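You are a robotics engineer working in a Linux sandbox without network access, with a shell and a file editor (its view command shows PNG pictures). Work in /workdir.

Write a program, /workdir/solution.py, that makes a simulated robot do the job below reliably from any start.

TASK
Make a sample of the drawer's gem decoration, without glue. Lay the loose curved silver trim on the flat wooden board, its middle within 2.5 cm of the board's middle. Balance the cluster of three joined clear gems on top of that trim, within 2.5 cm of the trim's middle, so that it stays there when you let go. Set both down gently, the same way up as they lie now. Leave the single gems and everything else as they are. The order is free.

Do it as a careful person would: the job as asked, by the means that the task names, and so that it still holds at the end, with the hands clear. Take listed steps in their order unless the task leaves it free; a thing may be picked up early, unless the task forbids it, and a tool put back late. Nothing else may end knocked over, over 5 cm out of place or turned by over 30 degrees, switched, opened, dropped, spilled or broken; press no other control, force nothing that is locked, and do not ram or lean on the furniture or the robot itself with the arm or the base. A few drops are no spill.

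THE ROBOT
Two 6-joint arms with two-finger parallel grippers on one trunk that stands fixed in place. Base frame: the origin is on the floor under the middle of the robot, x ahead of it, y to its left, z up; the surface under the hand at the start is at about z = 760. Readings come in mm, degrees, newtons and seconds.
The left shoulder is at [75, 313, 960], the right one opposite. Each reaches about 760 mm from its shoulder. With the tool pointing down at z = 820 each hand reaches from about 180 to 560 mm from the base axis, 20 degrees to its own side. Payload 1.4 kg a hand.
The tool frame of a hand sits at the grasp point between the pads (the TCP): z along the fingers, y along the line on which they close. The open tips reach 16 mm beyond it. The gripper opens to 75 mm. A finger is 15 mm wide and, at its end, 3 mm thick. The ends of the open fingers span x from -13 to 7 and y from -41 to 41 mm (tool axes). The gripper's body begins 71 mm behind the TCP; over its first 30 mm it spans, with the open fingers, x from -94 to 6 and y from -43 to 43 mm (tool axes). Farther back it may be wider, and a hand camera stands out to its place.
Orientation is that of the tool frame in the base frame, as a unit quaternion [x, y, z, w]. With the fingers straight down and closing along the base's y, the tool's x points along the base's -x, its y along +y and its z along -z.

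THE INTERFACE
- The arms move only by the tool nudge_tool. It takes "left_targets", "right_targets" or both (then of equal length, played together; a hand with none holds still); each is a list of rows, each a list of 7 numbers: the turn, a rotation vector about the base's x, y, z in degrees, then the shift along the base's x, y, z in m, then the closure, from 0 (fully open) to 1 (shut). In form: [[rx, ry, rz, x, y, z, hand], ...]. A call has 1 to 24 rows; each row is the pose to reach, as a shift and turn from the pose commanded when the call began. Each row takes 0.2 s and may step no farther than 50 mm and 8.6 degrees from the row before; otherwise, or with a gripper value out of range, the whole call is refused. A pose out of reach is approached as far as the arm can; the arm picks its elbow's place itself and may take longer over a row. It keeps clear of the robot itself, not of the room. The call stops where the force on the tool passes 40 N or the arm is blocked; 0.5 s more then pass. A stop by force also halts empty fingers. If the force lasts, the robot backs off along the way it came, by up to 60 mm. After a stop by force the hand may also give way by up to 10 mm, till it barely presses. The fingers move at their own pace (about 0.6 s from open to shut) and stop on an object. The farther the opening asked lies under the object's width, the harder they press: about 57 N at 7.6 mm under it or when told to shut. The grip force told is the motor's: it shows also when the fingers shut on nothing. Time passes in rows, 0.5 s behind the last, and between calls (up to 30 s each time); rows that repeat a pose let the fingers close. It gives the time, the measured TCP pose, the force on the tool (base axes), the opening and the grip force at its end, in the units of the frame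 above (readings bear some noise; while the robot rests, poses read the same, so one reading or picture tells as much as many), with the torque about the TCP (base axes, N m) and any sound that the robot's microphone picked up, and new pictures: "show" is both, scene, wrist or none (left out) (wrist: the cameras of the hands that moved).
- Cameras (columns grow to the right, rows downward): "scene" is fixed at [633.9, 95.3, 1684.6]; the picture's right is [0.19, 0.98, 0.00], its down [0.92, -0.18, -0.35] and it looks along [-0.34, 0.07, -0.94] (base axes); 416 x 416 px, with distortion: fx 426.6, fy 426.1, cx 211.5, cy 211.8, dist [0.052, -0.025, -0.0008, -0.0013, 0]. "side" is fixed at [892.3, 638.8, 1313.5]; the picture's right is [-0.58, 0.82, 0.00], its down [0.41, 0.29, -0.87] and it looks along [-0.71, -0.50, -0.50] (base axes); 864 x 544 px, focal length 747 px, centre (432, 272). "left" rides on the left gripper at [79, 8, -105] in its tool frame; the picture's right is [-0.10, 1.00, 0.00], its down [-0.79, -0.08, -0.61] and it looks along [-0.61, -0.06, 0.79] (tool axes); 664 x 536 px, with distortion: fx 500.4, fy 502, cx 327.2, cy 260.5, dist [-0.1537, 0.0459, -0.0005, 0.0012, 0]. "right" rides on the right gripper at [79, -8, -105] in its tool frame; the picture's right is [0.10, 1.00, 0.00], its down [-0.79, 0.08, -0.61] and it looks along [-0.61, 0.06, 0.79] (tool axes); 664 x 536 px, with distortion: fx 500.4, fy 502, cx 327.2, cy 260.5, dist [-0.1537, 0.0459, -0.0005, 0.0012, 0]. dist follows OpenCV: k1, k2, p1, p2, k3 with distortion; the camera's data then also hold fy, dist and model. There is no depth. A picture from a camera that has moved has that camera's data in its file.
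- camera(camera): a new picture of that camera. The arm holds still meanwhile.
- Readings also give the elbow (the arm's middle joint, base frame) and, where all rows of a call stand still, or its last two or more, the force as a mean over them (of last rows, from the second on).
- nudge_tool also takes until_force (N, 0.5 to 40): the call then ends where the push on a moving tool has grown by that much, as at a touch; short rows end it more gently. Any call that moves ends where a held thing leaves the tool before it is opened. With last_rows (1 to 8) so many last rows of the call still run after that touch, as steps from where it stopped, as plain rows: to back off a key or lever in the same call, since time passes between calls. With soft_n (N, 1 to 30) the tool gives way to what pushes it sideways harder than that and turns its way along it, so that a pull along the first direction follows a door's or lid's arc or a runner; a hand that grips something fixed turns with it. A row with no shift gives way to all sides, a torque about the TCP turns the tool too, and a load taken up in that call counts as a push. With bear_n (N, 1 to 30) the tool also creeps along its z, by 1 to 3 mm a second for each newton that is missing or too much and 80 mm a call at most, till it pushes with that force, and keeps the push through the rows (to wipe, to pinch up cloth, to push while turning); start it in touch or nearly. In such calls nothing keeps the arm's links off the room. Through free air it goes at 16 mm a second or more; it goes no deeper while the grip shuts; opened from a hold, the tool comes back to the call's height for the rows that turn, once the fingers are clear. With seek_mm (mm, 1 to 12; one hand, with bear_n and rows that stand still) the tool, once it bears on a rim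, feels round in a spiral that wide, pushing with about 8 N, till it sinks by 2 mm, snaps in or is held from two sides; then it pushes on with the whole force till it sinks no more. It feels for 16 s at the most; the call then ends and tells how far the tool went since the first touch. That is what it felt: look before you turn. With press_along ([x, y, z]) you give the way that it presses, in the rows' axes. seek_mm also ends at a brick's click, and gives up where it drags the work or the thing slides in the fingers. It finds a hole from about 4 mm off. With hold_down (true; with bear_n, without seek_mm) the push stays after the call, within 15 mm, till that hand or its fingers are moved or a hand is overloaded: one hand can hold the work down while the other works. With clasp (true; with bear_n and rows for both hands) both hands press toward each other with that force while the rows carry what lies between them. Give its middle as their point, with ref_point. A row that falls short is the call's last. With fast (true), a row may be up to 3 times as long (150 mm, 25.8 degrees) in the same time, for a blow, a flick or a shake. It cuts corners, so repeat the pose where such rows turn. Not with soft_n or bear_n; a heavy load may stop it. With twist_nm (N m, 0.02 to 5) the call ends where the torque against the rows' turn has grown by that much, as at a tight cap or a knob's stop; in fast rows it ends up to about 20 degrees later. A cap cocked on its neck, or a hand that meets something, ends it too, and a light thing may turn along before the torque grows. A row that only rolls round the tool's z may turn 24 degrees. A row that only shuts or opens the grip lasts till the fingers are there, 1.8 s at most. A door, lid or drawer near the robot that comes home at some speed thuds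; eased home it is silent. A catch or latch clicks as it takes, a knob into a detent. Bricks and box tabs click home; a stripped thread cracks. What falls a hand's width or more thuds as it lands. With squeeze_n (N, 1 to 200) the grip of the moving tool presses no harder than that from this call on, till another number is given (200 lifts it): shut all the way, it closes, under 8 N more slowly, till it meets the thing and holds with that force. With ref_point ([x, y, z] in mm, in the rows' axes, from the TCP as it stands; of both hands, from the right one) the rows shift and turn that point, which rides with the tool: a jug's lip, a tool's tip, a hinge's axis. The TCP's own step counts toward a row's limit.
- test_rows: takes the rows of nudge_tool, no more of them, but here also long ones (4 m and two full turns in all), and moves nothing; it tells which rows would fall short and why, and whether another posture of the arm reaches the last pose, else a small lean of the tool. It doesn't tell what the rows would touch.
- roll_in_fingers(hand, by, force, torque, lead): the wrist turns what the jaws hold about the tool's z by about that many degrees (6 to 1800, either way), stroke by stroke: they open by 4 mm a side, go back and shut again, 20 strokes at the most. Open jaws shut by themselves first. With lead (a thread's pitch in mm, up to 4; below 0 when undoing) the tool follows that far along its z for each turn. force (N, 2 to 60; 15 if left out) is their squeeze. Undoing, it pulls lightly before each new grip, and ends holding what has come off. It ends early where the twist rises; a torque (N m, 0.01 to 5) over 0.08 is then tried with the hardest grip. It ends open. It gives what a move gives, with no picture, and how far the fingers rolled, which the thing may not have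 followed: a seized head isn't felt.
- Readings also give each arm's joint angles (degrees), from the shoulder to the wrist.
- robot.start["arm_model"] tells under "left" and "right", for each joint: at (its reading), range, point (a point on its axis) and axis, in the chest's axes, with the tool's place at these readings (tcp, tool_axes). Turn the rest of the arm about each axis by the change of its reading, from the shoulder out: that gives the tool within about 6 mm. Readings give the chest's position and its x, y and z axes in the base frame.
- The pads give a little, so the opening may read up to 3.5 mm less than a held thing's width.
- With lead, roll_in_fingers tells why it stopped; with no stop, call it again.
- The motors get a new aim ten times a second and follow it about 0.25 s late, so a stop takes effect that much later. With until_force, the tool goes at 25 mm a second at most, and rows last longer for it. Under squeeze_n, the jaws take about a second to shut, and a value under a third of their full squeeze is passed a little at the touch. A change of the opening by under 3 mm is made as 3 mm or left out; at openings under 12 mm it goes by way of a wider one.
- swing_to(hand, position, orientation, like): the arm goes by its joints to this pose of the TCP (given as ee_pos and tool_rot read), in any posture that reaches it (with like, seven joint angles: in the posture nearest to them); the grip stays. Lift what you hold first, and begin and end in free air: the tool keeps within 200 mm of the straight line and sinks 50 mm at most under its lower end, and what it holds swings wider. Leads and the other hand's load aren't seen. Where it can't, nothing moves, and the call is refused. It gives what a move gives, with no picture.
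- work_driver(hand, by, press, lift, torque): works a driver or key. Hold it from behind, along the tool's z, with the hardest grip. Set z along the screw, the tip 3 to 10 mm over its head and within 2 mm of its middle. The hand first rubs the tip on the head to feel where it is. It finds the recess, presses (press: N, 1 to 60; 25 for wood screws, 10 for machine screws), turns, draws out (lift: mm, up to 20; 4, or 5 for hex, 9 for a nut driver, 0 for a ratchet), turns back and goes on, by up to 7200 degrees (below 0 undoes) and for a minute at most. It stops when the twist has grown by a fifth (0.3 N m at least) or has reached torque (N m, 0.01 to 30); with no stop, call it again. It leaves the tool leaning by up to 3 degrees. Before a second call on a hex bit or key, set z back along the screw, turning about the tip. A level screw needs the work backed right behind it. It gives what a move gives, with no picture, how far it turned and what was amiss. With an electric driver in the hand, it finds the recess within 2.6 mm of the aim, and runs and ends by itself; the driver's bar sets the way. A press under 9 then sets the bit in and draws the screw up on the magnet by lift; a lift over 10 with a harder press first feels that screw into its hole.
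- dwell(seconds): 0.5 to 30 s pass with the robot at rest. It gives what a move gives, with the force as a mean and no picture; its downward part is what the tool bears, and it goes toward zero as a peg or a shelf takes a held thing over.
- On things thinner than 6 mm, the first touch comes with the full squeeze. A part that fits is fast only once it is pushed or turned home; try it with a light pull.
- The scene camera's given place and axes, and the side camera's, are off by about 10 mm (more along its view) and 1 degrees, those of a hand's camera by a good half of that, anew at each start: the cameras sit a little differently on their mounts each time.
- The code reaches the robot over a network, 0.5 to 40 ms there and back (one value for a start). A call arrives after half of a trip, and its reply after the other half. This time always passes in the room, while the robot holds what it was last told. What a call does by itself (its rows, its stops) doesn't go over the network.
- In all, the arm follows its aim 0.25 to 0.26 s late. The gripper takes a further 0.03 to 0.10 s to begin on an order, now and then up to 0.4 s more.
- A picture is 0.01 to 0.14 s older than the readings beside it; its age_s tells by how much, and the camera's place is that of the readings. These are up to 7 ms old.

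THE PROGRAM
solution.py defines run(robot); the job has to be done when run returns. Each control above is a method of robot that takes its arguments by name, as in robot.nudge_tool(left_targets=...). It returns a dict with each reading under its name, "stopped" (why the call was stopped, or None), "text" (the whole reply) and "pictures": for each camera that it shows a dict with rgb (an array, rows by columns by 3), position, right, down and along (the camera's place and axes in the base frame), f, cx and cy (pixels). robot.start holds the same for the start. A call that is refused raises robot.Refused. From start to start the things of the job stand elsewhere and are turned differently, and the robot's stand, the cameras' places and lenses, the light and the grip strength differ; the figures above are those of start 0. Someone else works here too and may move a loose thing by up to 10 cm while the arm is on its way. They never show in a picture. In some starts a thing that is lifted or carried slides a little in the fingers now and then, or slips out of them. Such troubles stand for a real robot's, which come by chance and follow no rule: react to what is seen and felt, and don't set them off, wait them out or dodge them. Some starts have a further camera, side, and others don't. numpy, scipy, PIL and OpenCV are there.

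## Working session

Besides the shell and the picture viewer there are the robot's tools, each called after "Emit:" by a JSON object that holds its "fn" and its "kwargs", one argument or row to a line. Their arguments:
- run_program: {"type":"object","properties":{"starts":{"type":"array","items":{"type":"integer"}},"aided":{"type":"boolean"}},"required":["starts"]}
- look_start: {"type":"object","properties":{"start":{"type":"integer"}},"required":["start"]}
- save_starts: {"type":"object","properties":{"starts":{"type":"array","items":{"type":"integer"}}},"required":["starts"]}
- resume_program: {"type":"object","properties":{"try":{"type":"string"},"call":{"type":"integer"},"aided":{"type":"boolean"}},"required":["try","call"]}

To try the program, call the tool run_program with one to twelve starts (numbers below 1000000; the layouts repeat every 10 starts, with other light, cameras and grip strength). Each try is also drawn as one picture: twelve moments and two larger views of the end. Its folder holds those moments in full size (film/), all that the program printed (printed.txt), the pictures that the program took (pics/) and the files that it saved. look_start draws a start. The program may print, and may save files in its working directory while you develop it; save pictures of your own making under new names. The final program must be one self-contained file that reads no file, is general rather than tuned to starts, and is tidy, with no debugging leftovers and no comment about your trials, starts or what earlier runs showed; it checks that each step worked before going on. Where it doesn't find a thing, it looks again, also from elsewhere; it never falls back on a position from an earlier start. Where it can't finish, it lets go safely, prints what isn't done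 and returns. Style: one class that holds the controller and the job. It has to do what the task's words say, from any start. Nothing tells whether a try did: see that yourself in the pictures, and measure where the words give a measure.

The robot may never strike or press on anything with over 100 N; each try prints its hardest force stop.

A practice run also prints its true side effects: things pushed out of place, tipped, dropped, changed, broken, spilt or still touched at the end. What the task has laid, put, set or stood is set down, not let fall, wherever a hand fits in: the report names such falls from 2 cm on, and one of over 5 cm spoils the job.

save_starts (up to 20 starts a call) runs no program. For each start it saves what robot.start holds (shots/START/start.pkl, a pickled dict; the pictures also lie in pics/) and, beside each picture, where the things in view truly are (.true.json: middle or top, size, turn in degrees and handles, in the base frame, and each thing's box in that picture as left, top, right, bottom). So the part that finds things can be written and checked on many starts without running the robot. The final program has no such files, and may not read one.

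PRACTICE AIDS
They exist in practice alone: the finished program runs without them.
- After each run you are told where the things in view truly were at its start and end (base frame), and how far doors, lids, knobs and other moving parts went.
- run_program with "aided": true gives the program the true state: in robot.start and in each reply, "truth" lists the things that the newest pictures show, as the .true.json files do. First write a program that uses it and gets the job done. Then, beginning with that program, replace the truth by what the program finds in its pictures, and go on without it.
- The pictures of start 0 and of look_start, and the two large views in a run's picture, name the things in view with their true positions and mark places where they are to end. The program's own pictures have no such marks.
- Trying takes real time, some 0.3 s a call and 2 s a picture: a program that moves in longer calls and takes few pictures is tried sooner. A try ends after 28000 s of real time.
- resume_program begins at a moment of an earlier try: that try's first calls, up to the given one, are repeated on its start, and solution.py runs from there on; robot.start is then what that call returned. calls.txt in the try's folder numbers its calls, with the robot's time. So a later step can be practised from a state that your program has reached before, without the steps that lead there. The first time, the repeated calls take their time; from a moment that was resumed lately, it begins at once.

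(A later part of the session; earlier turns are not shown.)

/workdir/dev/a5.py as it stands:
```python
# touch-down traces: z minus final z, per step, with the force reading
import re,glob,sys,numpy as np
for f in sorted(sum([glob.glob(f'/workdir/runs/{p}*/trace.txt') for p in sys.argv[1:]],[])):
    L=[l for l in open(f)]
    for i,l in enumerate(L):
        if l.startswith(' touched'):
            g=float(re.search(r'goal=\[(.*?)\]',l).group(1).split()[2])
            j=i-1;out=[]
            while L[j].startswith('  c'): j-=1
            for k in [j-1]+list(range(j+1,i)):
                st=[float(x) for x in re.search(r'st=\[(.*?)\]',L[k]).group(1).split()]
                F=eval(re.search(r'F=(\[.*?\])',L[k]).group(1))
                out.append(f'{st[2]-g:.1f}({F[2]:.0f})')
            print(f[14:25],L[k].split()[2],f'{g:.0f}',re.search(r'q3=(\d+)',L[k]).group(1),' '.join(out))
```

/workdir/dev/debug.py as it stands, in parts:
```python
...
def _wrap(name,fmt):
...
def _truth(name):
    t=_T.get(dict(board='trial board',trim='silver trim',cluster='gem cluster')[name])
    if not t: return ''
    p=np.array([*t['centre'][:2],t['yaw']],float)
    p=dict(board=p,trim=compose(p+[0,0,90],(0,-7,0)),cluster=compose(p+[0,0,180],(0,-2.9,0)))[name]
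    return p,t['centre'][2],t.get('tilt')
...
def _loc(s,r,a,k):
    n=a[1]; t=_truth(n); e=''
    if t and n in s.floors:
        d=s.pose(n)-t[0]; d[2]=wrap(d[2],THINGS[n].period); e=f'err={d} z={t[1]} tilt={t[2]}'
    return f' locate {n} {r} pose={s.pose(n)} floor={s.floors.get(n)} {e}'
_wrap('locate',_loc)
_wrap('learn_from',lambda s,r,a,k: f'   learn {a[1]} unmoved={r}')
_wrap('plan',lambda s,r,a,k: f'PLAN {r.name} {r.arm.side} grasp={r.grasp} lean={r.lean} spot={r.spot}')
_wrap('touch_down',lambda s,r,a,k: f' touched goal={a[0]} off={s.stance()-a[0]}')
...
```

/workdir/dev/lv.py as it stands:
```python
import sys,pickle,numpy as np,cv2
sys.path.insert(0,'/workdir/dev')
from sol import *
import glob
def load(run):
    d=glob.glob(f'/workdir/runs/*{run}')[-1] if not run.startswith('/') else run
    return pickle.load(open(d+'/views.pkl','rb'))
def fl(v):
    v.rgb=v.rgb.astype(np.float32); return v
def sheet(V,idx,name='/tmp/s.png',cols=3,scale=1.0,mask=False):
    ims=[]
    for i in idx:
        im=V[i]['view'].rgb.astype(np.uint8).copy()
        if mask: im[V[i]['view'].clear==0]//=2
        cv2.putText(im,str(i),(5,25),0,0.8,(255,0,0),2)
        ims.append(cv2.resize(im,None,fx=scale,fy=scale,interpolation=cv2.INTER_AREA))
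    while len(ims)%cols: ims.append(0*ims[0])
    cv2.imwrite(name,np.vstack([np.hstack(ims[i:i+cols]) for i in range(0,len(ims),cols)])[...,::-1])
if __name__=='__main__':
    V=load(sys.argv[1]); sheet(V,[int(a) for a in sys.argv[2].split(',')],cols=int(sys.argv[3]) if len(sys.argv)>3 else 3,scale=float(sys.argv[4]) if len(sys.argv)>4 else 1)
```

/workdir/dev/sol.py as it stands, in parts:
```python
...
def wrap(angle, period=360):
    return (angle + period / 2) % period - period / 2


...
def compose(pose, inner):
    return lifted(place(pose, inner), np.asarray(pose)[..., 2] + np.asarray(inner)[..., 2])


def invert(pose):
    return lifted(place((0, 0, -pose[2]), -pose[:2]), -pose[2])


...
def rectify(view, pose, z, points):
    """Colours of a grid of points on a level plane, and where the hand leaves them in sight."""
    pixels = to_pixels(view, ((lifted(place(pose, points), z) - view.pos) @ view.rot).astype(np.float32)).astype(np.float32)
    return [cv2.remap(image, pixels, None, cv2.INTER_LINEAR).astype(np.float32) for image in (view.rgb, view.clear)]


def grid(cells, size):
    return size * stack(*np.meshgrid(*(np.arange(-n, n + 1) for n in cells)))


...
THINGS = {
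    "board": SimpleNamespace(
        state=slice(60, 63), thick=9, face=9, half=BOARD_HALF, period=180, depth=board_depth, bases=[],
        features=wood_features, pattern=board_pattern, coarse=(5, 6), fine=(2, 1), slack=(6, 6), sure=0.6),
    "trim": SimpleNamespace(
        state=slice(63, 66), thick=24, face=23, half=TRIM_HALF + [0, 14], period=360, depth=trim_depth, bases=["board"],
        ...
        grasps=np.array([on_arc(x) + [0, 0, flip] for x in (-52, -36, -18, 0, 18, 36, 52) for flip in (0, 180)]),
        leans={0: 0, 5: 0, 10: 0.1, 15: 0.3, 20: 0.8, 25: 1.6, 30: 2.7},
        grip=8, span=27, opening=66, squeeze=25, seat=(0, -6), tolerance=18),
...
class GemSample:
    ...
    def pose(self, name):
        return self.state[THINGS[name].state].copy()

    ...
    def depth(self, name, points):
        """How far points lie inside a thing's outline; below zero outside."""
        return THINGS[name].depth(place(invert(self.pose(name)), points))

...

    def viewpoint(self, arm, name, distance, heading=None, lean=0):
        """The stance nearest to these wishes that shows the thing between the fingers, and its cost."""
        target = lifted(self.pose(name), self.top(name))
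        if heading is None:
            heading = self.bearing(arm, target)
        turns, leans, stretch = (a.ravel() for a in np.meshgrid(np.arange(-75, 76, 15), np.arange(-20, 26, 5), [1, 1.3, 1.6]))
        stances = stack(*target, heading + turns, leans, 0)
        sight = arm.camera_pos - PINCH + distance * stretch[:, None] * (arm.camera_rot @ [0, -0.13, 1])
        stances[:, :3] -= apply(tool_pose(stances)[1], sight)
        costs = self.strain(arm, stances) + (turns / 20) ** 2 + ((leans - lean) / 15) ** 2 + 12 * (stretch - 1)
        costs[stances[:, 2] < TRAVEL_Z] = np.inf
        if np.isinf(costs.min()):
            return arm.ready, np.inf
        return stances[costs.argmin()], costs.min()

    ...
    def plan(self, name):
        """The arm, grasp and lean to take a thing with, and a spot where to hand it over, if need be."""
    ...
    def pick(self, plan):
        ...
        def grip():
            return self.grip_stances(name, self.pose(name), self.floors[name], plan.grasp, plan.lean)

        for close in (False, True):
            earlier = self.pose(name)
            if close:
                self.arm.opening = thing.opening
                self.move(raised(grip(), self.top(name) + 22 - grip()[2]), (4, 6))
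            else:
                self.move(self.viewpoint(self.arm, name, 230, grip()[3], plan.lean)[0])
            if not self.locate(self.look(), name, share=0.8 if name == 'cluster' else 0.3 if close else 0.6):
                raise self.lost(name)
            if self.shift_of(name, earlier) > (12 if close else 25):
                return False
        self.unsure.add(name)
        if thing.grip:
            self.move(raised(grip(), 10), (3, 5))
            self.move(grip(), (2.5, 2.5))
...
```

```bash
cd /workdir && for n in 4 5; do grep  'trim\|LOOK\|CALIB' runs/010_start3$n/trace.txt | awk '/CALIB/{c=1} c' | head -32 | cut -c1-110; echo; done; cat > dev/a9.py <<'E'
from lv import *
P=[]
for a in sys.argv[2:]:
    run,idx=a.split(':'); V=load(run); name=sys.argv[1]
    for i in map(int,idx.split(',')):
        v=fl(V[i]['view']); nx=V[min(i+1,len(V)-1)]; pose=nx['state'][THINGS[name].state]; floor=nx['floors'][name]
        size=0.5; pts=grid((190,90),size) if name!='board' else grid((260,160),size)
        rgb,clear=rectify(v,pose,floor+THINGS[name].face,pts)
        rgb[abs(THINGS[name].depth(pts))<0.3]=(255,0,0); rgb[clear==0]*=0.6
        rgb=rgb.astype('u1').copy(); cv2.putText(rgb,f'{run}:{i}',(3,14),0,0.5,(0,0,255),1)
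        P.append(rgb)
while len(P)%4: P.append(0*P[0])
cv2.imwrite('/tmp/s.png',np.vstack([np.hstack(P[i:i+4]) for i in range(0,len(P),4)])[...,::-1])
E
cd dev; python a9.py trim start34:8,9,10,11 start35:8,9,10,11
```

```text
CALIBRATED [-0.   0.1  0.6  0.9  0.5 -2.7  0.   0.  -0.   0.6  0.8 -0.  -0.1 -1.1  0.   5.2  0.  -2.8  0.1  0.
PLAN trim left grasp=[-18.    1.1  -7.1] lean=25.0 spot=None [3.4s]
LOOK 9 
     match trim fine fl=760 -> [571.9  25.8   2. ] q=0.63 share=1.00
     match trim any fl=760 -> [539.4  26.8 352. ] q=0.57 share=1.00
     match trim fine fl=760 -> [550.2  25.9 355. ] q=0.69 share=1.00
   learn trim unmoved=True 
 locate trim True pose=[550.8  26.   -5. ] floor=760.0 err=[-13.2   3.   -5. ] z=772.0 tilt=0 [4.0s]
PLAN trim left grasp=[0. 0. 0.] lean=25.0 spot=None [2.7s]
LOOK 10 
     match trim fine fl=760 -> [553.8  25.7  -4. ] q=0.67 share=1.00
     match trim any fl=760 -> [563.8  26.    0. ] q=0.54 share=1.00
     match trim fine fl=760 -> [564.4  24.8  -1. ] q=0.69 share=1.00
   learn trim unmoved=False 
 locate trim True pose=[564.4  24.8  -1. ] floor=760.0 err=[ 0.4  1.8 -1. ] z=772.0 tilt=0 [4.6s]
LOOK 11 
     match trim fine fl=760 -> [565.   27.8  -0. ] q=0.82 share=0.90
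     match trim any fl=760 -> [564.4  27.4   0. ] q=0.63 share=0.89
     match trim fine fl=760 -> [565.  28.   0.] q=0.81 share=0.90
   learn trim unmoved=True 
 locate trim True pose=[564.4  26.4  -0.4] floor=760.0 err=[ 0.4  3.4 -0.4] z=772.0 tilt=0 [4.2s]
LOOK 12 
     match trim fine fl=787 -> [493.3 227.7   7.1] q=0.40 share=0.81
LOOK 13 
     match trim fine fl=769 -> [489.3 228.5   6.8] q=0.77 share=1.00
     match trim any fl=769 -> [489.8 229.2   8. ] q=0.59 share=1.00
     match trim fine fl=769 -> [489.3 228.5   7. ] q=0.77 share=1.00
   learn trim unmoved=True 
 locate trim True pose=[489.3 228.5   6.8] floor=769.0 err=[-0.6  3.5 -0.2] z=781.0 tilt=0 [4.8s]
LOOK 14 
LOOK 15 
LOOK 16 

CALIBRATED [ 0.   0.1  0.6  3.2 -0.3 -1.6  0.   0.   0.   0.6  0.9  0.   0.1 -1.1 -0.   6.4 -0.  -3.2 -0.  -0.
PLAN trim left grasp=[0. 0. 0.] lean=0.0 spot=None [3.1s]
LOOK 9 
     match trim fine fl=760 -> [451.7  72.1   3.6] q=0.68 share=1.00
     match trim any fl=760 -> [442.3  72.2   0. ] q=0.62 share=0.99
     match trim fine fl=760 -> [441.1  71.6   0. ] q=0.78 share=0.99
   learn trim unmoved=True 
 locate trim True pose=[444.4  71.6   1.4] floor=760.0 err=[-6.6  0.6  1.4] z=772.0 tilt=0 [4.6s]
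LOOK 10 
     match trim fine fl=760 -> [444.4  71.6   1.4] q=0.00 share=0.00
     match trim any fl=760 -> [538.  110.6   8. ] q=0.70 share=0.54
     match trim fine fl=760 -> [527.1 110.3   4. ] q=0.83 share=0.53
   learn trim unmoved=False 
 locate trim True pose=[527.1 110.3   4. ] floor=760.0 err=[4.1 0.3 4. ] z=772.0 tilt=0 [4.3s]
PLAN trim left grasp=[0. 0. 0.] lean=15.0 spot=None [3.8s]
LOOK 11 
     match trim fine fl=760 -> [525.9 110.8   4. ] q=0.63 share=1.00
     match trim any fl=760 -> [514.1 110.3   0. ] q=0.57 share=1.00
     match trim fine fl=760 -> [515.3 110.3   0. ] q=0.72 share=1.00
   learn trim unmoved=True 
 locate trim True pose=[515.7 110.3   0. ] floor=760.0 err=[-7.3  0.3  0. ] z=772.0 tilt=0 [3.3s]
LOOK 12 
     match trim fine fl=760 -> [514.5 109.1   0. ] q=0.67 share=0.81
     match trim any fl=760 -> [515.7 110.3   0. ] q=0.54 share=0.81
     match trim fine fl=760 -> [514.5 109.1   0. ] q=0.68 share=0.81
   learn trim unmoved=True 
 locate trim True pose=[515.1 109.8  -0. ] floor=760.0 err=[-7.9 -0.2 -0. ] z=772.0 tilt=0 [4.7s]
LOOK 13 
     match trim fine fl=786 -> [ 265.   130.  -103.9] q=0.51 share=0.86
LOOK 14 
     match trim fine fl=769 -> [270.3 126.1 -99.9] q=0.67 share=1.00
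     match trim any fl=769 -> [273.4 136.1 256. ] q=0.58 share=1.00
```

View /tmp/s.png

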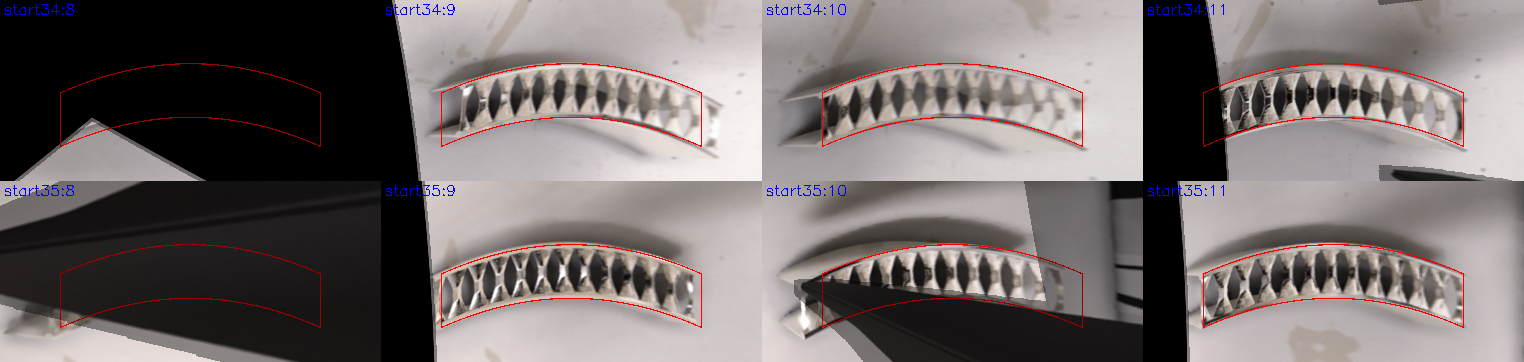

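```bash
cd /workdir && python - <<'E'
s=open('dev/sol.py').read()
def rep(a,b,n=1):
    global s
    assert s.count(a)==n,(a,s.count(a))
    s=s.replace(a,b)
rep("25: 1.6, 30: 2.7}","25: 1.6, 30: 2.7, 35: 7, 40: 14}")
rep("heading=None, lean=0):","heading=None, lean=-10):")
rep("230, grip()[3], plan.lean)[0])","230, grip()[3])[0])")
open('dev/sol.py','w').write(s)
s=open('dev/debug.py').read()
rep("""e=f'err={d} z={t[1]} tilt={t[2]}'""","""e=f'err={d} z={t[1]} tilt={t[2]}'
        b=_truth('board')
        if n!='board' and b and 'board' in s.floors:
            bp=s.pose('board'); bt=b[0].copy(); bt[2]=bp[2]+wrap(bt[2]-bp[2],180)
            d=compose(invert(t[0]),compose(bt,compose(invert(bp),s.pose(n)))); d[2]=wrap(d[2],THINGS[n].period); e+=f' REL={d}'""")
rep("_wrap('plan'","_wrap('locate_on_trim',lambda s,r,a,k: f'   on trim {r}')\n_wrap('plan'")
open('dev/debug.py','w').write(s)
E
cat dev/sol.py dev/debug.py > solution.py
```

```text
(no output)
```

Emit:
{"fn": "run_program", "kwargs": {
  "starts": [31,33,35,36,26,29,40,42,44,47],
  "aided": true
}}

```text
start 31: the program ran to its end; ended at 414 s after 147 calls; force stops 0; side effects: none; picture: runs/011_start31/film.png
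truly, at the start (base frame, mm): silver trim middle [454.0, 16.0, 772.0], turned -90.0 degrees; trial board middle [294.0, 199.0, 764.0], turned 64.0 degrees; gem cluster middle [340.0, -181.0, 763.0], turned -113.0 degrees; clear gem middle [528.0, 413.0, 767.0], turned -137.0 degrees; clear gem middle [549.0, 397.0, 767.0], turned -8.0 degrees; clear gem middle [557.0, 421.0, 767.0], turned -133.0 degrees; white dish middle [555.0, 425.0, 773.0], turned -90.0 degrees; clear gem middle [536.0, 438.0, 767.0], turned 154.0 degrees; clear gem middle [564.0, 443.0, 767.0], turned -67.0 degrees; clear gem middle [585.0, 427.0, 767.0], turned -128.0 degrees; wooden block middle [670.0, 400.0, 772.0], turned -80.0 degrees; wooden block middle [710.0, 375.0, 772.0], turned -110.0 degrees; glue gun switch middle [605.0, -302.0, 887.0], slid to 0.0 (shut 0.0, open 10.0); wooden block middle [725.0, 415.0, 772.0], turned -55.0 degrees; mirror tile middle [658.0, 498.0, 761.0], turned -73.0 degrees; trimmed drawer middle [807.0, 100.0, 841.0], turned -90.0 degrees
truly, at the end (base frame, mm): silver trim middle [292.0, 200.0, 781.0], turned -29.0 degrees; trial board middle [294.0, 199.0, 764.0], turned 64.0 degrees; gem cluster middle [297.0, 196.0, 796.0], turned -56.0 degrees; hot glue gun cord middle [446.0, -669.0, 771.0]; glue gun switch middle [605.0, -302.0, 887.0], slid to 0.0 (shut 0.0, open 10.0); hot glue gun middle [605.0, -328.0, 832.0], turned 90.0 degrees; glue gun trigger middle [605.0, -330.0, 808.0], slid to -0.0 (shut 0.0, open 14.0); clear gem middle [528.0, 413.0, 767.0], turned -137.0 degrees; silicone mat middle [605.0, -300.0, 761.0], turned -90.0 degrees
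truly, parts that move: glue gun switch slides from 0 (shut) to 10 (open) mm: 0 at the start, 0 to 0 on the way, 0 at the end; glue gun trigger slides from 0 (shut) to 14 (open) mm: -0 at the start, -0 to -0 on the way, -0 at the end
Done: the trim lies on the board.
Done: the cluster lies on the trim.

start 33: the program ran to its end; ended at 467 s after 176 calls; force stops 0; side effects: none; picture: runs/011_start33/film.png
truly, at the start (base frame, mm): silver trim middle [539.0, 98.0, 772.0], turned -90.0 degrees; trial board middle [375.0, 275.0, 764.0], turned 87.0 degrees; gem cluster middle [447.0, -76.0, 763.0], turned -14.0 degrees; clear gem middle [628.0, 463.0, 767.0], turned -137.0 degrees
truly, at the end (base frame, mm): silver trim middle [375.0, 276.0, 781.0], turned -4.0 degrees; trial board middle [375.0, 275.0, 764.0], turned 87.0 degrees; gem cluster middle [386.0, 275.0, 796.0], turned 27.0 degrees; hot glue gun cord middle [546.0, -619.0, 771.0]
truly, parts that move: glue gun switch slides from 0 (shut) to 10 (open) mm: 0 at the start, 0 to 0 on the way, 0 at the end
Trouble: the board is not where it was seen; looking again.
Trouble: there is nothing to touch where it was seen; looking again.
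Done: the trim lies on the board.
Done: the cluster lies on the trim.

start 35: the program ran to its end; ended at 342 s after 113 calls; force stops 0; side effects: none; picture: runs/011_start35/film.png
truly, at the start (base frame, mm): silver trim middle [451.0, 78.0, 772.0], turned -90.0 degrees; trial board middle [283.0, 131.0, 764.0], turned 78.0 degrees; gem cluster middle [373.0, -145.0, 763.0], turned 18.0 degrees; glue gun switch middle [605.0, -302.0, 887.0], slid to 0.0 (shut 0.0, open 10.0); hot glue gun middle [605.0, -328.0, 832.0], turned 90.0 degrees; glue gun trigger middle [605.0, -330.0, 808.0], slid to -0.0 (shut 0.0, open 14.0); silicone mat middle [605.0, -300.0, 761.0], turned -90.0 degrees; clear gem middle [528.0, 413.0, 767.0], turned -137.0 degrees; clear gem middle [549.0, 397.0, 767.0], turned -8.0 degrees; clear gem middle [536.0, 438.0, 767.0], turned 155.0 degrees; clear gem middle [557.0, 421.0, 767.0], turned -133.0 degrees; white dish middle [555.0, 425.0, 773.0], turned -90.0 degrees
truly, at the end (base frame, mm): silver trim middle [282.0, 130.0, 781.0], turned -16.0 degrees; trial board middle [283.0, 131.0, 764.0], turned 78.0 degrees; gem cluster middle [293.0, 133.0, 796.0], turned 86.0 degrees; hot glue gun cord middle [446.0, -669.0, 771.0]; hot glue gun middle [605.0, -328.0, 832.0], turned 90.0 degrees; glue gun trigger middle [605.0, -330.0, 808.0], slid to -0.0 (shut 0.0, open 14.0); clear gem middle [528.0, 413.0, 767.0], turned -137.0 degrees
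truly, parts that move: glue gun switch slides from 0 (shut) to 10 (open) mm: 0 at the start, 0 to 0 on the way, 0 at the end; glue gun trigger slides from 0 (shut) to 14 (open) mm: -0 at the start, -0 to -0 on the way, -0 at the end
Done: the trim lies on the board.
Done: the cluster lies on the trim.

start 36: the program ran to its end; ended at 268 s after 99 calls; force stops 0; side effects: none; picture: runs/011_start36/film.png
truly, at the start (base frame, mm): silver trim middle [520.0, -49.0, 772.0], turned -90.0 degrees; trial board middle [382.0, 122.0, 764.0], turned 105.0 degrees; gem cluster middle [421.0, -100.0, 763.0], turned -175.0 degrees; clear gem middle [628.0, 363.0, 767.0], turned -137.0 degrees; clear gem middle [649.0, 347.0, 767.0], turned -8.0 degrees; clear gem middle [636.0, 388.0, 767.0], turned 154.0 degrees; white dish middle [655.0, 375.0, 773.0], turned -90.0 degrees; clear gem middle [657.0, 371.0, 767.0], turned -133.0 degrees; clear gem middle [664.0, 393.0, 767.0], turned -67.0 degrees; clear gem middle [685.0, 377.0, 767.0], turned -128.0 degrees
truly, at the end (base frame, mm): silver trim middle [384.0, 118.0, 781.0], turned 14.0 degrees; trial board middle [382.0, 122.0, 764.0], turned 105.0 degrees; gem cluster middle [394.0, 118.0, 796.0], turned 58.0 degrees
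truly, parts that move: glue gun switch slides from 0 (shut) to 10 (open) mm: 0 at the start, 0 to 0 on the way, 0 at the end
Trouble: the board is not where it was seen; looking again.
Done: the trim lies on the board.
Done: the cluster lies on the trim.

start 26: the program ran to its end; ended at 614 s after 189 calls; force stops 0; side effects: none; picture: runs/011_start26/film.png
truly, at the start (base frame, mm): silver trim middle [520.0, -49.0, 772.0], turned -90.0 degrees; trial board middle [382.0, 122.0, 764.0], turned 105.0 degrees; gem cluster middle [421.0, -100.0, 763.0], turned -175.0 degrees
truly, at the end (base frame, mm): silver trim middle [367.0, 121.0, 781.0], turned 14.0 degrees; trial board middle [382.0, 122.0, 764.0], turned 105.0 degrees; gem cluster middle [377.0, 126.0, 796.0], turned 179.0 degrees
truly, parts that move: glue gun switch slides from 0 (shut) to 10 (open) mm: 0 at the start, 0 to 0 on the way, 0 at the end; glue gun trigger slides from 0 (shut) to 14 (open) mm: -0 at the start, -0 to -0 on the way, -0 at the end
Giving up: not found: cluster.
Done: the trim lies on the board.
Not done: the cluster is not in its place on the trim.

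start 29: the program ran to its end; ended at 426 s after 134 calls; force stops 0; side effects: none; picture: runs/011_start29/film.png
truly, at the start (base frame, mm): silver trim middle [519.0, 124.0, 772.0], turned -90.0 degrees; trial board middle [333.0, 70.0, 764.0], turned 81.0 degrees; gem cluster middle [471.0, -95.0, 763.0], turned 100.0 degrees; hot glue gun middle [655.0, -328.0, 832.0], turned 90.0 degrees; silicone mat middle [655.0, -300.0, 761.0], turned -90.0 degrees; clear gem middle [578.0, 413.0, 767.0], turned -137.0 degrees
truly, at the end (base frame, mm): silver trim middle [333.0, 74.0, 781.0], turned 168.0 degrees; trial board middle [333.0, 70.0, 764.0], turned 81.0 degrees; gem cluster middle [323.0, 75.0, 796.0], turned -101.0 degrees; clear gem middle [578.0, 413.0, 767.0], turned -137.0 degrees; clear gem middle [586.0, 438.0, 767.0], turned 154.0 degrees; clear gem middle [599.0, 397.0, 767.0], turned -8.0 degrees; white dish middle [605.0, 425.0, 773.0], turned -90.0 degrees; clear gem middle [607.0, 421.0, 767.0], turned -133.0 degrees; clear gem middle [614.0, 443.0, 767.0], turned -67.0 degrees
truly, parts that move: glue gun switch slides from 0 (shut) to 10 (open) mm: 0 at the start, 0 to 0 on the way, 0 at the end; glue gun trigger slides from 0 (shut) to 14 (open) mm: -0 at the start, -0 to -0 on the way, -0 at the end
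Done: the trim lies on the board.
Done: the cluster lies on the trim.

start 40: the program ran to its end; ended at 241 s after 87 calls; force stops 0; side effects: none; picture: runs/011_start40/film.png
truly, at the start (base frame, mm): silver trim middle [518.0, 146.0, 772.0], turned -90.0 degrees; trial board middle [346.0, 73.0, 764.0], turned -102.0 degrees; gem cluster middle [385.0, -109.0, 763.0], turned 135.0 degrees; glue gun switch middle [655.0, -302.0, 887.0], slid to 0.0 (shut 0.0, open 10.0); clear gem middle [578.0, 413.0, 767.0], turned -137.0 degrees; black gem middle [582.0, 555.0, 767.0], turned 67.0 degrees; clear gem middle [586.0, 438.0, 767.0], turned 155.0 degrees; orange gem middle [580.0, 592.0, 767.0], turned 91.0 degrees; white dish middle [605.0, 425.0, 773.0], turned -90.0 degrees; clear gem middle [599.0, 397.0, 767.0], turned -8.0 degrees; hot glue gun middle [655.0, -328.0, 832.0], turned 90.0 degrees; clear gem middle [607.0, 421.0, 767.0], turned -133.0 degrees; black gem middle [602.0, 581.0, 767.0], turned -136.0 degrees; blue dish middle [605.0, 575.0, 773.0], turned -90.0 degrees; glue stick middle [655.0, -352.0, 893.0], turned -90.0 degrees; orange gem middle [609.0, 559.0, 767.0], turned -83.0 degrees
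truly, at the end (base frame, mm): silver trim middle [343.0, 67.0, 781.0], turned -18.0 degrees; trial board middle [346.0, 73.0, 764.0], turned -102.0 degrees; gem cluster middle [348.0, 66.0, 796.0], turned -166.0 degrees; hot glue gun cord middle [496.0, -669.0, 771.0]; hot glue gun plug middle [360.0, -838.0, 930.0], turned -180.0 degrees
truly, parts that move: glue gun switch slides from 0 (shut) to 10 (open) mm: 0 at the start, 0 to 0 on the way, 0 at the end; glue gun trigger slides from 0 (shut) to 14 (open) mm: -0 at the start, -0 to -0 on the way, -0 at the end
Done: the trim lies on the board.
Done: the cluster lies on the trim.

start 42: the program ran to its end; ended at 367 s after 126 calls; force stops 0; side effects: none; picture: runs/011_start42/film.png
truly, at the start (base frame, mm): silver trim middle [503.0, -60.0, 772.0], turned -90.0 degrees; trial board middle [403.0, 164.0, 764.0], turned -6.0 degrees; gem cluster middle [437.0, 3.0, 763.0], turned -83.0 degrees; clear gem middle [578.0, 413.0, 767.0], turned -137.0 degrees; clear gem middle [599.0, 397.0, 767.0], turned -8.0 degrees; glue gun switch middle [655.0, -302.0, 887.0], slid to 0.0 (shut 0.0, open 10.0); clear gem middle [586.0, 438.0, 767.0], turned 154.0 degrees; clear gem middle [607.0, 421.0, 767.0], turned -133.0 degrees; white dish middle [605.0, 425.0, 773.0], turned -90.0 degrees; clear gem middle [614.0, 443.0, 767.0], turned -67.0 degrees; glue stick middle [655.0, -352.0, 893.0], turned -90.0 degrees; clear gem middle [635.0, 427.0, 767.0], turned -128.0 degrees; hot glue gun middle [655.0, -328.0, 832.0], turned 90.0 degrees; glue gun trigger middle [655.0, -330.0, 808.0], slid to -0.0 (shut 0.0, open 14.0); silicone mat middle [655.0, -300.0, 761.0], turned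 -90.0 degrees
truly, at the end (base frame, mm): silver trim middle [404.0, 154.0, 781.0], turned -83.0 degrees; trial board middle [403.0, 164.0, 764.0], turned -6.0 degrees; gem cluster middle [412.0, 140.0, 796.0], turned 54.0 degrees; hot glue gun cord middle [496.0, -669.0, 771.0]; glue stick middle [655.0, -352.0, 893.0], turned -90.0 degrees
truly, parts that move: glue gun switch slides from 0 (shut) to 10 (open) mm: 0 at the start, 0 to 0 on the way, 0 at the end; glue gun trigger slides from 0 (shut) to 14 (open) mm: -0 at the start, -0 to -0 on the way, -0 at the end
Done: the trim lies on the board.
Done: the cluster lies on the trim.

start 44: the program ran to its end; ended at 398 s after 143 calls; force stops 0; side effects: none; picture: runs/011_start44/film.png
truly, at the start (base frame, mm): silver trim middle [564.0, 30.0, 772.0], turned -90.0 degrees; trial board middle [491.0, 230.0, 764.0], turned -172.0 degrees; gem cluster middle [487.0, -112.0, 763.0], turned 91.0 degrees; glue gun switch middle [705.0, -252.0, 887.0], slid to 0.0 (shut 0.0, open 10.0); glue stick middle [705.0, -302.0, 893.0], turned -90.0 degrees; clear gem middle [628.0, 463.0, 767.0], turned -137.0 degrees; hot glue gun middle [705.0, -278.0, 832.0], turned 90.0 degrees; clear gem middle [649.0, 447.0, 767.0], turned -8.0 degrees
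truly, at the end (base frame, mm): silver trim middle [487.0, 231.0, 781.0], turned -84.0 degrees; trial board middle [491.0, 230.0, 764.0], turned -172.0 degrees; gem cluster middle [485.0, 227.0, 796.0], turned -116.0 degrees; hot glue gun cord middle [546.0, -619.0, 771.0]
truly, parts that move: glue gun switch slides from 0 (shut) to 10 (open) mm: 0 at the start, 0 to 0 on the way, 0 at the end; glue gun trigger slides from 0 (shut) to 14 (open) mm: -0 at the start, -0 to -0 on the way, -0 at the end
Done: the trim lies on the board.
Done: the cluster lies on the trim.

start 47: the program ran to its end; ended at 242 s after 92 calls; force stops 0; side effects: none; picture: runs/011_start47/film.png
truly, at the start (base frame, mm): silver trim middle [436.0, 126.0, 772.0], turned -90.0 degrees; trial board middle [290.0, 100.0, 764.0], turned -90.0 degrees; gem cluster middle [269.0, -46.0, 763.0], turned 2.0 degrees; clear gem middle [528.0, 413.0, 767.0], turned -137.0 degrees; clear gem middle [549.0, 397.0, 767.0], turned -8.0 degrees; clear gem middle [536.0, 438.0, 767.0], turned 154.0 degrees; clear gem middle [557.0, 421.0, 767.0], turned -133.0 degrees; white dish middle [555.0, 425.0, 773.0], turned -90.0 degrees; clear gem middle [564.0, 443.0, 767.0], turned -67.0 degrees; clear gem middle [585.0, 427.0, 767.0], turned -128.0 degrees; wooden block middle [670.0, 400.0, 772.0], turned -80.0 degrees; glue gun switch middle [605.0, -302.0, 887.0], slid to 0.0 (shut 0.0, open 10.0); black gem middle [532.0, 555.0, 767.0], turned 67.0 degrees; orange gem middle [559.0, 559.0, 767.0], turned -83.0 degrees; wooden block middle [710.0, 375.0, 772.0], turned -110.0 degrees; hot glue gun middle [605.0, -328.0, 832.0], turned 90.0 degrees
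truly, at the end (base frame, mm): silver trim middle [286.0, 100.0, 781.0], turned 174.0 degrees; trial board middle [290.0, 100.0, 764.0], turned -90.0 degrees; gem cluster middle [268.0, 98.0, 796.0], turned -33.0 degrees; hot glue gun cord middle [446.0, -669.0, 771.0]; glue stick middle [605.0, -352.0, 893.0], turned -90.0 degrees; glue gun switch middle [605.0, -302.0, 887.0], slid to 0.0 (shut 0.0, open 10.0); hot glue gun middle [605.0, -328.0, 832.0], turned 90.0 degrees; glue gun trigger middle [605.0, -330.0, 808.0], slid to -0.0 (shut 0.0, open 14.0); clear gem middle [528.0, 413.0, 767.0], turned -137.0 degrees; clear gem middle [549.0, 397.0, 767.0], turned -8.0 degrees
truly, parts that move: glue gun switch slides from 0 (shut) to 10 (open) mm: 0 at the start, 0 to 0 on the way, 0 at the end; glue gun trigger slides from 0 (shut) to 14 (open) mm: -0 at the start, -0 to -0 on the way, -0 at the end
Done: the trim lies on the board.
Done: the cluster lies on the trim.
```

```bash
cd /workdir; cat > dev/tr.sh <<'E'
#!/bin/bash
# tr.sh RUN  : compact trace
grep -v '^  c\|match\| moved\|unmoved=True' /workdir/runs/*$1/trace.txt | sed 's/\[[0-9.]*s\]//; s/ z=.*tilt=[0-9]*//; s/floor=/f=/; s/  */ /g; s/\[ /[/g; s/^ locate//' | awk '/^LOOK/{printf "\nL%s",$2;next} /^(PLAN|PICK|PUT|CAL| touched| !!)/{printf "\n%s",$0;next} {printf " |%s",$0}' | cut -c1-${2:-330}
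E
chmod +x dev/tr.sh; dev/tr.sh 011_start47; dev/tr.sh 011_start42 | tail -28
```

```text
L0 | board False pose=[0. 0. 0.] f=None  | learn trim unmoved=False  | trim True pose=[440.6 124.2 1. ] f=760.0 err=[4.6 5.2 1. ]  | learn cluster unmoved=False  | cluster True pose=[270.9 -42.5 -58. ] f=760.0 err=[2. 0.6 0. ] 
L1 | learn board unmoved=False  | board True pose=[293.2 92.8 88.1] f=760.0 err=[3.2 -7.2 -1.9] 
PLAN trim left grasp=[0. 0. 0.] lean=0.0 spot=None 
L2 | board True pose=[287.3 97.2 86.8] f=760.0 err=[-2.7 -2.8 -3.2] 
L3 | board True pose=[284.7 95.7 88. ] f=760.0 err=[-5.3 -4.3 -2. ] 
L4 | board True pose=[285. 95.1 88.4] f=760.0 err=[-5. -4.9 -1.6] 
L5 | board True pose=[285. 96.1 88.6] f=760.0 err=[-5. -3.9 -1.4] 
L6 | board True pose=[284.7 96.4 89. ] f=760.0 err=[-5.3 -3.6 -1. ]  | learn board unmoved=False  | board True pose=[286.2 98.8 89.1] f=760.0 err=[-3.8 -1.2 -0.9]  | board True pose=[283.6 96.5 88.8] f=760.0 err=[-6.4 -3.5 -1.2]  | board True pose=[283.4 97.7 89.6] f=760.0 err=[-6.6 -2.3 -0.4]  | board True pose=[283.8 98.8 90.1
CALIBRATED [-0. 0.1 0.5 2.2 -0.2 1.8 0. 0. -0. 0.5 0.9 0. -0.1 -1. 0. 5.5 -0. -3.4 -0.2 0.4 -0.2 4.4 -5.3 -0.3] 
PLAN trim left grasp=[0. 0. 0.] lean=0.0 spot=None 
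L7 | trim True pose=[431.1 118.5 1. ] f=760.0 err=[-4.9 -0.5 1. ] REL=[1.3 0.9 0.9] 
L8 | trim True pose=[431.3 116.9 0.3] f=760.0 err=[-4.7 -2.1 0.3] REL=[1.6 -0.1 0.4] 
PICKED True w=27.3 
L9 | inhand grasp=[0. 0. 0.] truth=(array([283. , 101.6, 265. ]), 797.0, 1) stance=[277.2 98.3 793.2 -90.5 0.1 -0.5]  | board True pose=[283.7 98.2 90. ] f=760.0 err=[-6.3 -1.8 0. ] 
 touched goal=[277.7 98.2 777.6 270. 0. 0. ] off=[1.2 -0.7 -1.1 -359.8 -0.2 0.1] 
PUT 
L10 | board True pose=[283.9 98.4 90.1] f=760.0 err=[-6.1 -1.6 0.1]  | trim True pose=[277.8 97.6 -93.7] f=769.0 err=[-7.2 -2.1 1.3] REL=[0.6 -1.1 1.2] 
PLAN cluster left grasp=[0. 3.5 0. ] lean=0.0 spot=None 
L11 | cluster True pose=[262.8 -44. -58. ] f=760.0 err=[-6.1 -0.9 0. ] REL=[1.9 -0.7 -0.1] 
L12 | cluster True pose=[262.9 -44.1 -58. ] f=760.0 err=[-6. -1. 0.] REL=[1.7 -0.5 -0.1] 
 touched goal=[265.9 -42.3 762. -58. 0. 0. ] off=[1. -1.8 -1.5 0.1 0.5 0. ] 
PICKED True w=35.5 
L13 | inhand grasp=[2.6 3.9 -2. ] truth=(array([274.2, -5.1, 177. ]), 811.0, 1) stance=[274.7 -5.5 809.7 -67.1 -0.3 0. ] 
L14 | inhand grasp=[2.6 3.9 -2. ] truth=(array([285.4, 100.5, 150. ]), 812.0, 1) stance=[284.7 98.2 810.1 -93.4 -0.1 -0.3]  | trim True pose=[279.7 97.8 -94. ] f=769.0 err=[-5.3 -1.8 1. ] REL=[0.4 -0.8 0.8] 
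 touched goal=[284.5 94.9 793.9 -96. 0. 0. ] off=[1.3 -1. -0.5 -0.2 0.3 0.2] 
PUT 
L15 | board True pose=[285.6 98.7 90.2] f=760.0 err=[-4.4 -1.3 0.2]  | learn trim unmoved=False  | trim True pose=[274.1 98.6 -95. ] f=769.0 err=[-5. -2.2 1. ] REL=[0.9 -0.5 0.8]  | on trim False  | cluster False pose=[282. 96.8 -94.2] f=793.0 err=[12.4 -3.7 -1.2] REL=[-15.4 -7.2 -1.4] 
L16 | board True pose=[285.7 98.7 90.2] f=760.0 err=[-4.3 -1.3 0.2]  | trim True pose=[274.4 98.8 -95. ] f=769.0 err=[-4.7 -1.9 1. ] REL=[0.6 -0.3 0.8]  | on trim True  | cluster True pose=[278.8 91.1 -86.2] f=793.0 err=[9.2 -9.3 6.8] REL=[-15.7 -0.6 6.6]  |cpu 68.546944127
L8 | trim True pose=[513.2 -67.8 -0.1] f=760.0 err=[10.2 -0.8 -0.1] REL=[-1.8 -1.1 -0.4] 
L9 | learn trim unmoved=False  | trim True pose=[567.2 -81.4 1. ] f=760.0 err=[14.1 1.6 -0. ] REL=[2. 0.9 -0.3] 
PICKED False w=66.0 
PLAN trim right grasp=[-18. 1.1 -7.1] lean=25.0 spot=None 
L10 | board True pose=[407.1 163.5 -5.8] f=760.0 err=[4.1 -0.5 0.2] 
L11 | board True pose=[407.3 163.4 -5.9] f=760.0 err=[4.3 -0.6 0.1] 
L12 | board True pose=[407.4 163.4 -5.9] f=760.0 err=[4.4 -0.6 0.1] 
L13 | board True pose=[407.5 163.4 -5.9] f=760.0 err=[4.5 -0.6 0.1] 
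L14 | board True pose=[407.6 163.5 -5.9] f=760.0 err=[4.6 -0.5 0.1]  | board True pose=[406.6 163.8 -5.9] f=760.0 err=[3.6 -0.2 0.1]  | board True pose=[406.6 163.6 -6. ] f=760.0 err=[3.6 -0.4 -0. ]  | board True pose=[406.7 163.4 -6. ] f=760.0 err=[3.7 -0.6 -0. ]  | board True pose=[406.6 163.3 -6.1] f=760.0 err=[3.6 -0.7 -0.1]
CALIBRATED [0. 0.1 0.5 1. -1. -3.8 0. 0. -0. 0.5 0.8 -0. 0.2 -1. 0.1 11.4 -0.3 -3.3 0.1 -0.1 -0.6 -7. 2.6 3.2] 
PLAN trim right grasp=[0. 0. 0.] lean=30.0 spot=None 
L15 | trim True pose=[559.9 -83.1 1.1] f=760.0 err=[6.8 -0.1 0.1] REL=[3.4 0.7 0.2] 
L16 | trim True pose=[559.7 -82.1 1.5] f=760.0 err=[6.6 0.9 0.5] REL=[2.9 1.6 0.5] 
PICKED True w=27.2 
L17 | inhand grasp=[0. 0. 0.] truth=(array([403. , 158.1, 8. ]), 797.0, 4) stance=[409. 159. 795.8 9. 30. 0.2]  | board True pose=[406.8 163.3 -6. ] f=760.0 err=[3.8 -0.7 -0. ] 
 touched goal=[407.8 157.4 778.9 9. 30. 0. ] off=[1.7 1.5 0.1 -0. 0.6 0.4] 
PUT 
L18 | board True pose=[406.8 163.3 -6. ] f=760.0 err=[3.8 -0.7 -0. ]  | trim True pose=[409. 152.4 8. ] f=769.0 err=[3.9 -0.7 -1. ] REL=[0.1 -0.1 -1. ] 
PLAN cluster left grasp=[3. -1.8 240. ] lean=0.0 spot=None 
L19 | cluster True pose=[445.1 3.9 -23.1] f=760.0 err=[5.2 0.6 -0.1] REL=[1. -1.6 -0.1] 
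L20 | cluster True pose=[446.2 4.5 -23.1] f=760.0 err=[6.3 1.2 -0.1] REL=[1.4 -2.8 -0.1] 
 touched goal=[448.3 1.7 762. 216.9 0. 0. ] off=[0.2 -0.2 -0.9 -359.9 0.1 -0.1] 
PICKED True w=35.5 
L21 | inhand grasp=[4.9 1.4 248. ] truth=(array([425.8, 99.9, 184. ]), 809.0, 3) stance=[429.8 105.6 808. -48.5 -0.1 -0.2] 
L22 | inhand grasp=[4.9 1.4 248. ] truth=(array([406.5, 151.4, 241. ]), 811.0, 3) stance=[406.9 155.2 809.7 7.9 -0. 0.4]  | trim True pose=[409.4 152.5 8.3] f=769.0 err=[4.3 -0.6 -0.7] REL=[0.5 -0.1 -0.7] 
 touched goal=[406. 157.4 794. 361.3 0. 0. ] off=[2.2 -1.2 -0.1 -359.9 0.3 -0.2] 
PUT 
L23 | board True pose=[406.8 163.4 -6. ] f=760.0 err=[3.8 -0.6 -0. ]  | learn trim unmoved=False  | trim True pose=[409. 146. 6.] f=769.0 err=[4.1 -1. -1. ] REL=[0.3 -0.5 -1. ]  | on trim True  | cluster True pose=[412.2 141.4 -244.6] f=793.0 err=[2.6 -0.3 1.4] REL=[0.4 -1.1 1.4]  |cpu 93.390623269
```

```bash
cd /workdir && grep '^  c' runs/011_start47/trace.txt | sed -n '74,88p' | cut -c1-150; sed -n '74,88p' runs/011_start47/calls.txt
```

```text
  c74 t=194.9 l rows=1 d=[0. 0. 0.] st=[284.7  98.2 810.1 -93.4  -0.1  -0.3] w=35.5 g=18.2 F=[2.0, -3.0, -1.5] q3=114.7 
  c75 t=201.6 l rows=3 d=[-0.2 -3.5 -9.1] st=[286.6  94.6 804.7 -95.9   0.8   0.6] w=35.5 g=18.4 F=[0.8, -0.4, 0.8] q3=115.9 
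  c76 t=203.0 l rows=3 d=[-2.2 -0.  -4.1] st=[283.1  96.1 800.2 -96.3  -0.1  -0.2] w=35.5 g=18.1 F=[-1.9, 2.0, 0.1] q3=115.9 
  c77 t=204.4 l rows=3 d=[ 1.3 -1.3 -2.5] st=[285.   93.9 799.  -96.2   0.2   0.2] w=35.5 g=17.9 F=[-0.3, 0.6, 0.9] q3=115.8 
  c78 t=205.8 l rows=3 d=[-0.5  0.9 -2.6] st=[285.3  94.2 797.  -96.2   0.2   0.2] w=35.5 g=17.8 F=[-1.0, 0.5, 2.4] q3=115.9 
  c79 t=206.7 l rows=1 d=[ 0.   0.  -2.5] st=[285.7  93.9 795.  -96.2   0.1   0.1] w=35.5 g=18.2 F=[-1.0, 0.3, 1.3] q3=115.9 
  c80 t=207.6 l rows=1 d=[ 0.   0.  -2.5] st=[285.5  93.5 794.  -96.2   0.3   0.2] w=35.5 g=18.2 F=[0.4, -0.1, 1.7] q3=116.0 
  c81 t=208.6 l rows=1 d=[ 0.   0.  -2.5] st=[285.4  93.4 793.8 -96.2   0.3   0.2] w=35.5 g=18.4 F=[1.0, -0.9, 3.8] q3=116.0 
  c82 t=209.5 l rows=1 d=[ 0.   0.  -2.5] st=[285.7  93.7 793.7 -96.2   0.3   0.2] w=35.5 g=18.2 F=[-1.6, 0.1, 5.4] q3=116.0 
  c83 t=210.4 l rows=1 d=[ 0.   0.  -2.5] st=[285.7  93.8 793.1 -96.2   0.3   0.2] w=35.5 g=18.2 F=[-0.3, -0.2, 7.7] q3=116.1 
  c84 t=211.4 l rows=1 d=[0.  0.  3.5] st=[285.7  93.8 793.4 -96.2   0.3   0.2] w=35.5 g=17.5 F=[-0.3, 0.5, 4.6] q3=116.0 
  c85 t=213.5 l rows=1 d=[0. 0. 0.] st=[285.7  93.2 788.6 -96.2   0.1   0.4] w=75.0 g=0.0 F=[0.8, -0.8, 1.9] q3=116.4 
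  c86 t=215.3 l rows=5 d=[ 0.3  0.5 41.5] st=[283.1  97.3 821.1 -96.2  -0.8  -0.6] w=75.0 g=0.1 F=[0.6, -0.2, -2.0] q3=113.3 
  c87 t=216.7 l rows=3 d=[0.1 0.1 8.9] st=[283.2  97.  831.4 -96.2  -0.6  -0.4] w=75.0 g=0.0 F=[1.5, -0.7, -2.5] q3=112.4 
  c88 t=220.8 l rows=14 d=[-20.8  28.7  78.8] st=[260.5 121.8 914.4 -42.9 -10.    0.8] w=75.0 g=0.1 F=[-0.9, 0.7, -0.9] q3=96.0 
74 194.9 s nudge_tool
75 201.6 s nudge_tool
76 203.0 s nudge_tool
77 204.4 s nudge_tool
78 205.8 s nudge_tool
79 206.7 s nudge_tool
80 207.6 s nudge_tool
81 208.6 s nudge_tool
82 209.5 s nudge_tool
83 210.4 s nudge_tool
84 211.4 s nudge_tool
85 213.5 s nudge_tool
86 215.3 s nudge_tool
87 216.7 s nudge_tool
88 220.8 s nudge_tool
```

```bash
cd /workdir && grep '^  c' runs/011_start42/trace.txt | tail -12 | cut -c1-150; cat > solution.py <<'E'
import numpy as np
def run(robot):
    def go(z,c,n=2,show='none',tag=''):
        r=robot.nudge_tool(left_targets=[[0,0,0,0,0,z/1000*min(1,(i+1)/max(1,n-1)),c] for i in range(n)],show=show)
        T={t['name']:t for t in r.get('truth') or []}
        print(tag,r['left_ee_pos'],r['left_ft_force'],r['left_width'],[(T[k]['centre'],T[k].get('tilt')) for k in ('silver trim','gem cluster') if k in T] if show!='none' else '')
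    go(0,1,show='wrist',tag='start')
    go(6,1,tag='ease6')
    go(5.5,1,show='wrist',tag='ease11.5')
    go(0,1-44/75,6,show='wrist',tag='open44')
    go(0,0,6,show='wrist',tag='open75')
    go(40,0,6,show='wrist',tag='up')
E
```

```text
  c115 t=341.5 l rows=1 d=[ 0.   0.  -2.5] st=[408.5 157.  795.4   1.5   0.3  -0.2] w=34.8 g=16.7 F=[1.6, -0.4, 1.7] q3=88.8 
  c116 t=343.6 l rows=1 d=[ 0.   0.  -2.5] st=[408.3 157.  794.    1.5   0.3  -0.3] w=34.8 g=15.8 F=[-5.1, 2.7, 3.4] q3=89.0 
  c117 t=344.9 l rows=1 d=[ 0.   0.  -2.5] st=[408.  156.7 794.    1.4   0.3  -0.1] w=34.8 g=16.4 F=[-7.2, 3.0, 3.6] q3=89.0 
  c118 t=346.4 l rows=1 d=[ 0.   0.  -2.5] st=[408.4 156.9 794.    1.4   0.3  -0.3] w=34.8 g=16.0 F=[0.3, -0.5, 3.9] q3=89.0 
  c119 t=347.3 l rows=1 d=[ 0.   0.  -2.5] st=[408.1 156.3 793.8   1.4   0.3  -0.2] w=34.8 g=16.4 F=[-3.3, 0.6, 5.8] q3=89.0 
  c120 t=348.8 l rows=1 d=[0.  0.  3.5] st=[408.1 156.2 793.9   1.4   0.3  -0.2] w=34.8 g=16.2 F=[-2.7, 1.0, 4.1] q3=89.0 
  c121 t=350.7 l rows=1 d=[0. 0. 0.] st=[408.6 155.8 790.4   1.4   0.4  -0.3] w=74.8 g=0.0 F=[-1.5, 1.1, 1.6] q3=89.2 
  c122 t=352.2 l rows=4 d=[ 0.2  0.2 39.5] st=[401.4 158.5 816.9   1.4  -1.3   0.3] w=74.8 g=0.0 F=[-0.4, -0.2, -2.4] q3=87.0 
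  c123 t=353.6 l rows=3 d=[ 0.1  0.1 13. ] st=[402.3 158.2 829.2   1.4  -1.4   0.4] w=74.8 g=0.1 F=[-0.3, 0.1, -2.6] q3=85.2 
  c124 t=356.4 l rows=8 d=[-28.6  14.3  80.2] st=[375.6 172.8 910.4 -22.1  -5.1  -0.3] w=74.8 g=0.0 F=[1.3, -0.7, -2.7] q3=77.3 
  c125 t=357.7 l rows=1 d=[0. 0. 0.] st=[375.7 172.7 910.5 -22.1  -5.1  -0.3] w=74.8 g=0.0 F=[0.2, 0.1, -2.3] q3=77.3 
  c126 t=366.9 l rows=12 d=[-95.7 -41.8  54.5] st=[282.5 127.  968.2  -1.    0.9  -0.2] w=74.8 g=0.0 F=[2.6, -0.6, 0.7] q3=92.8 
```

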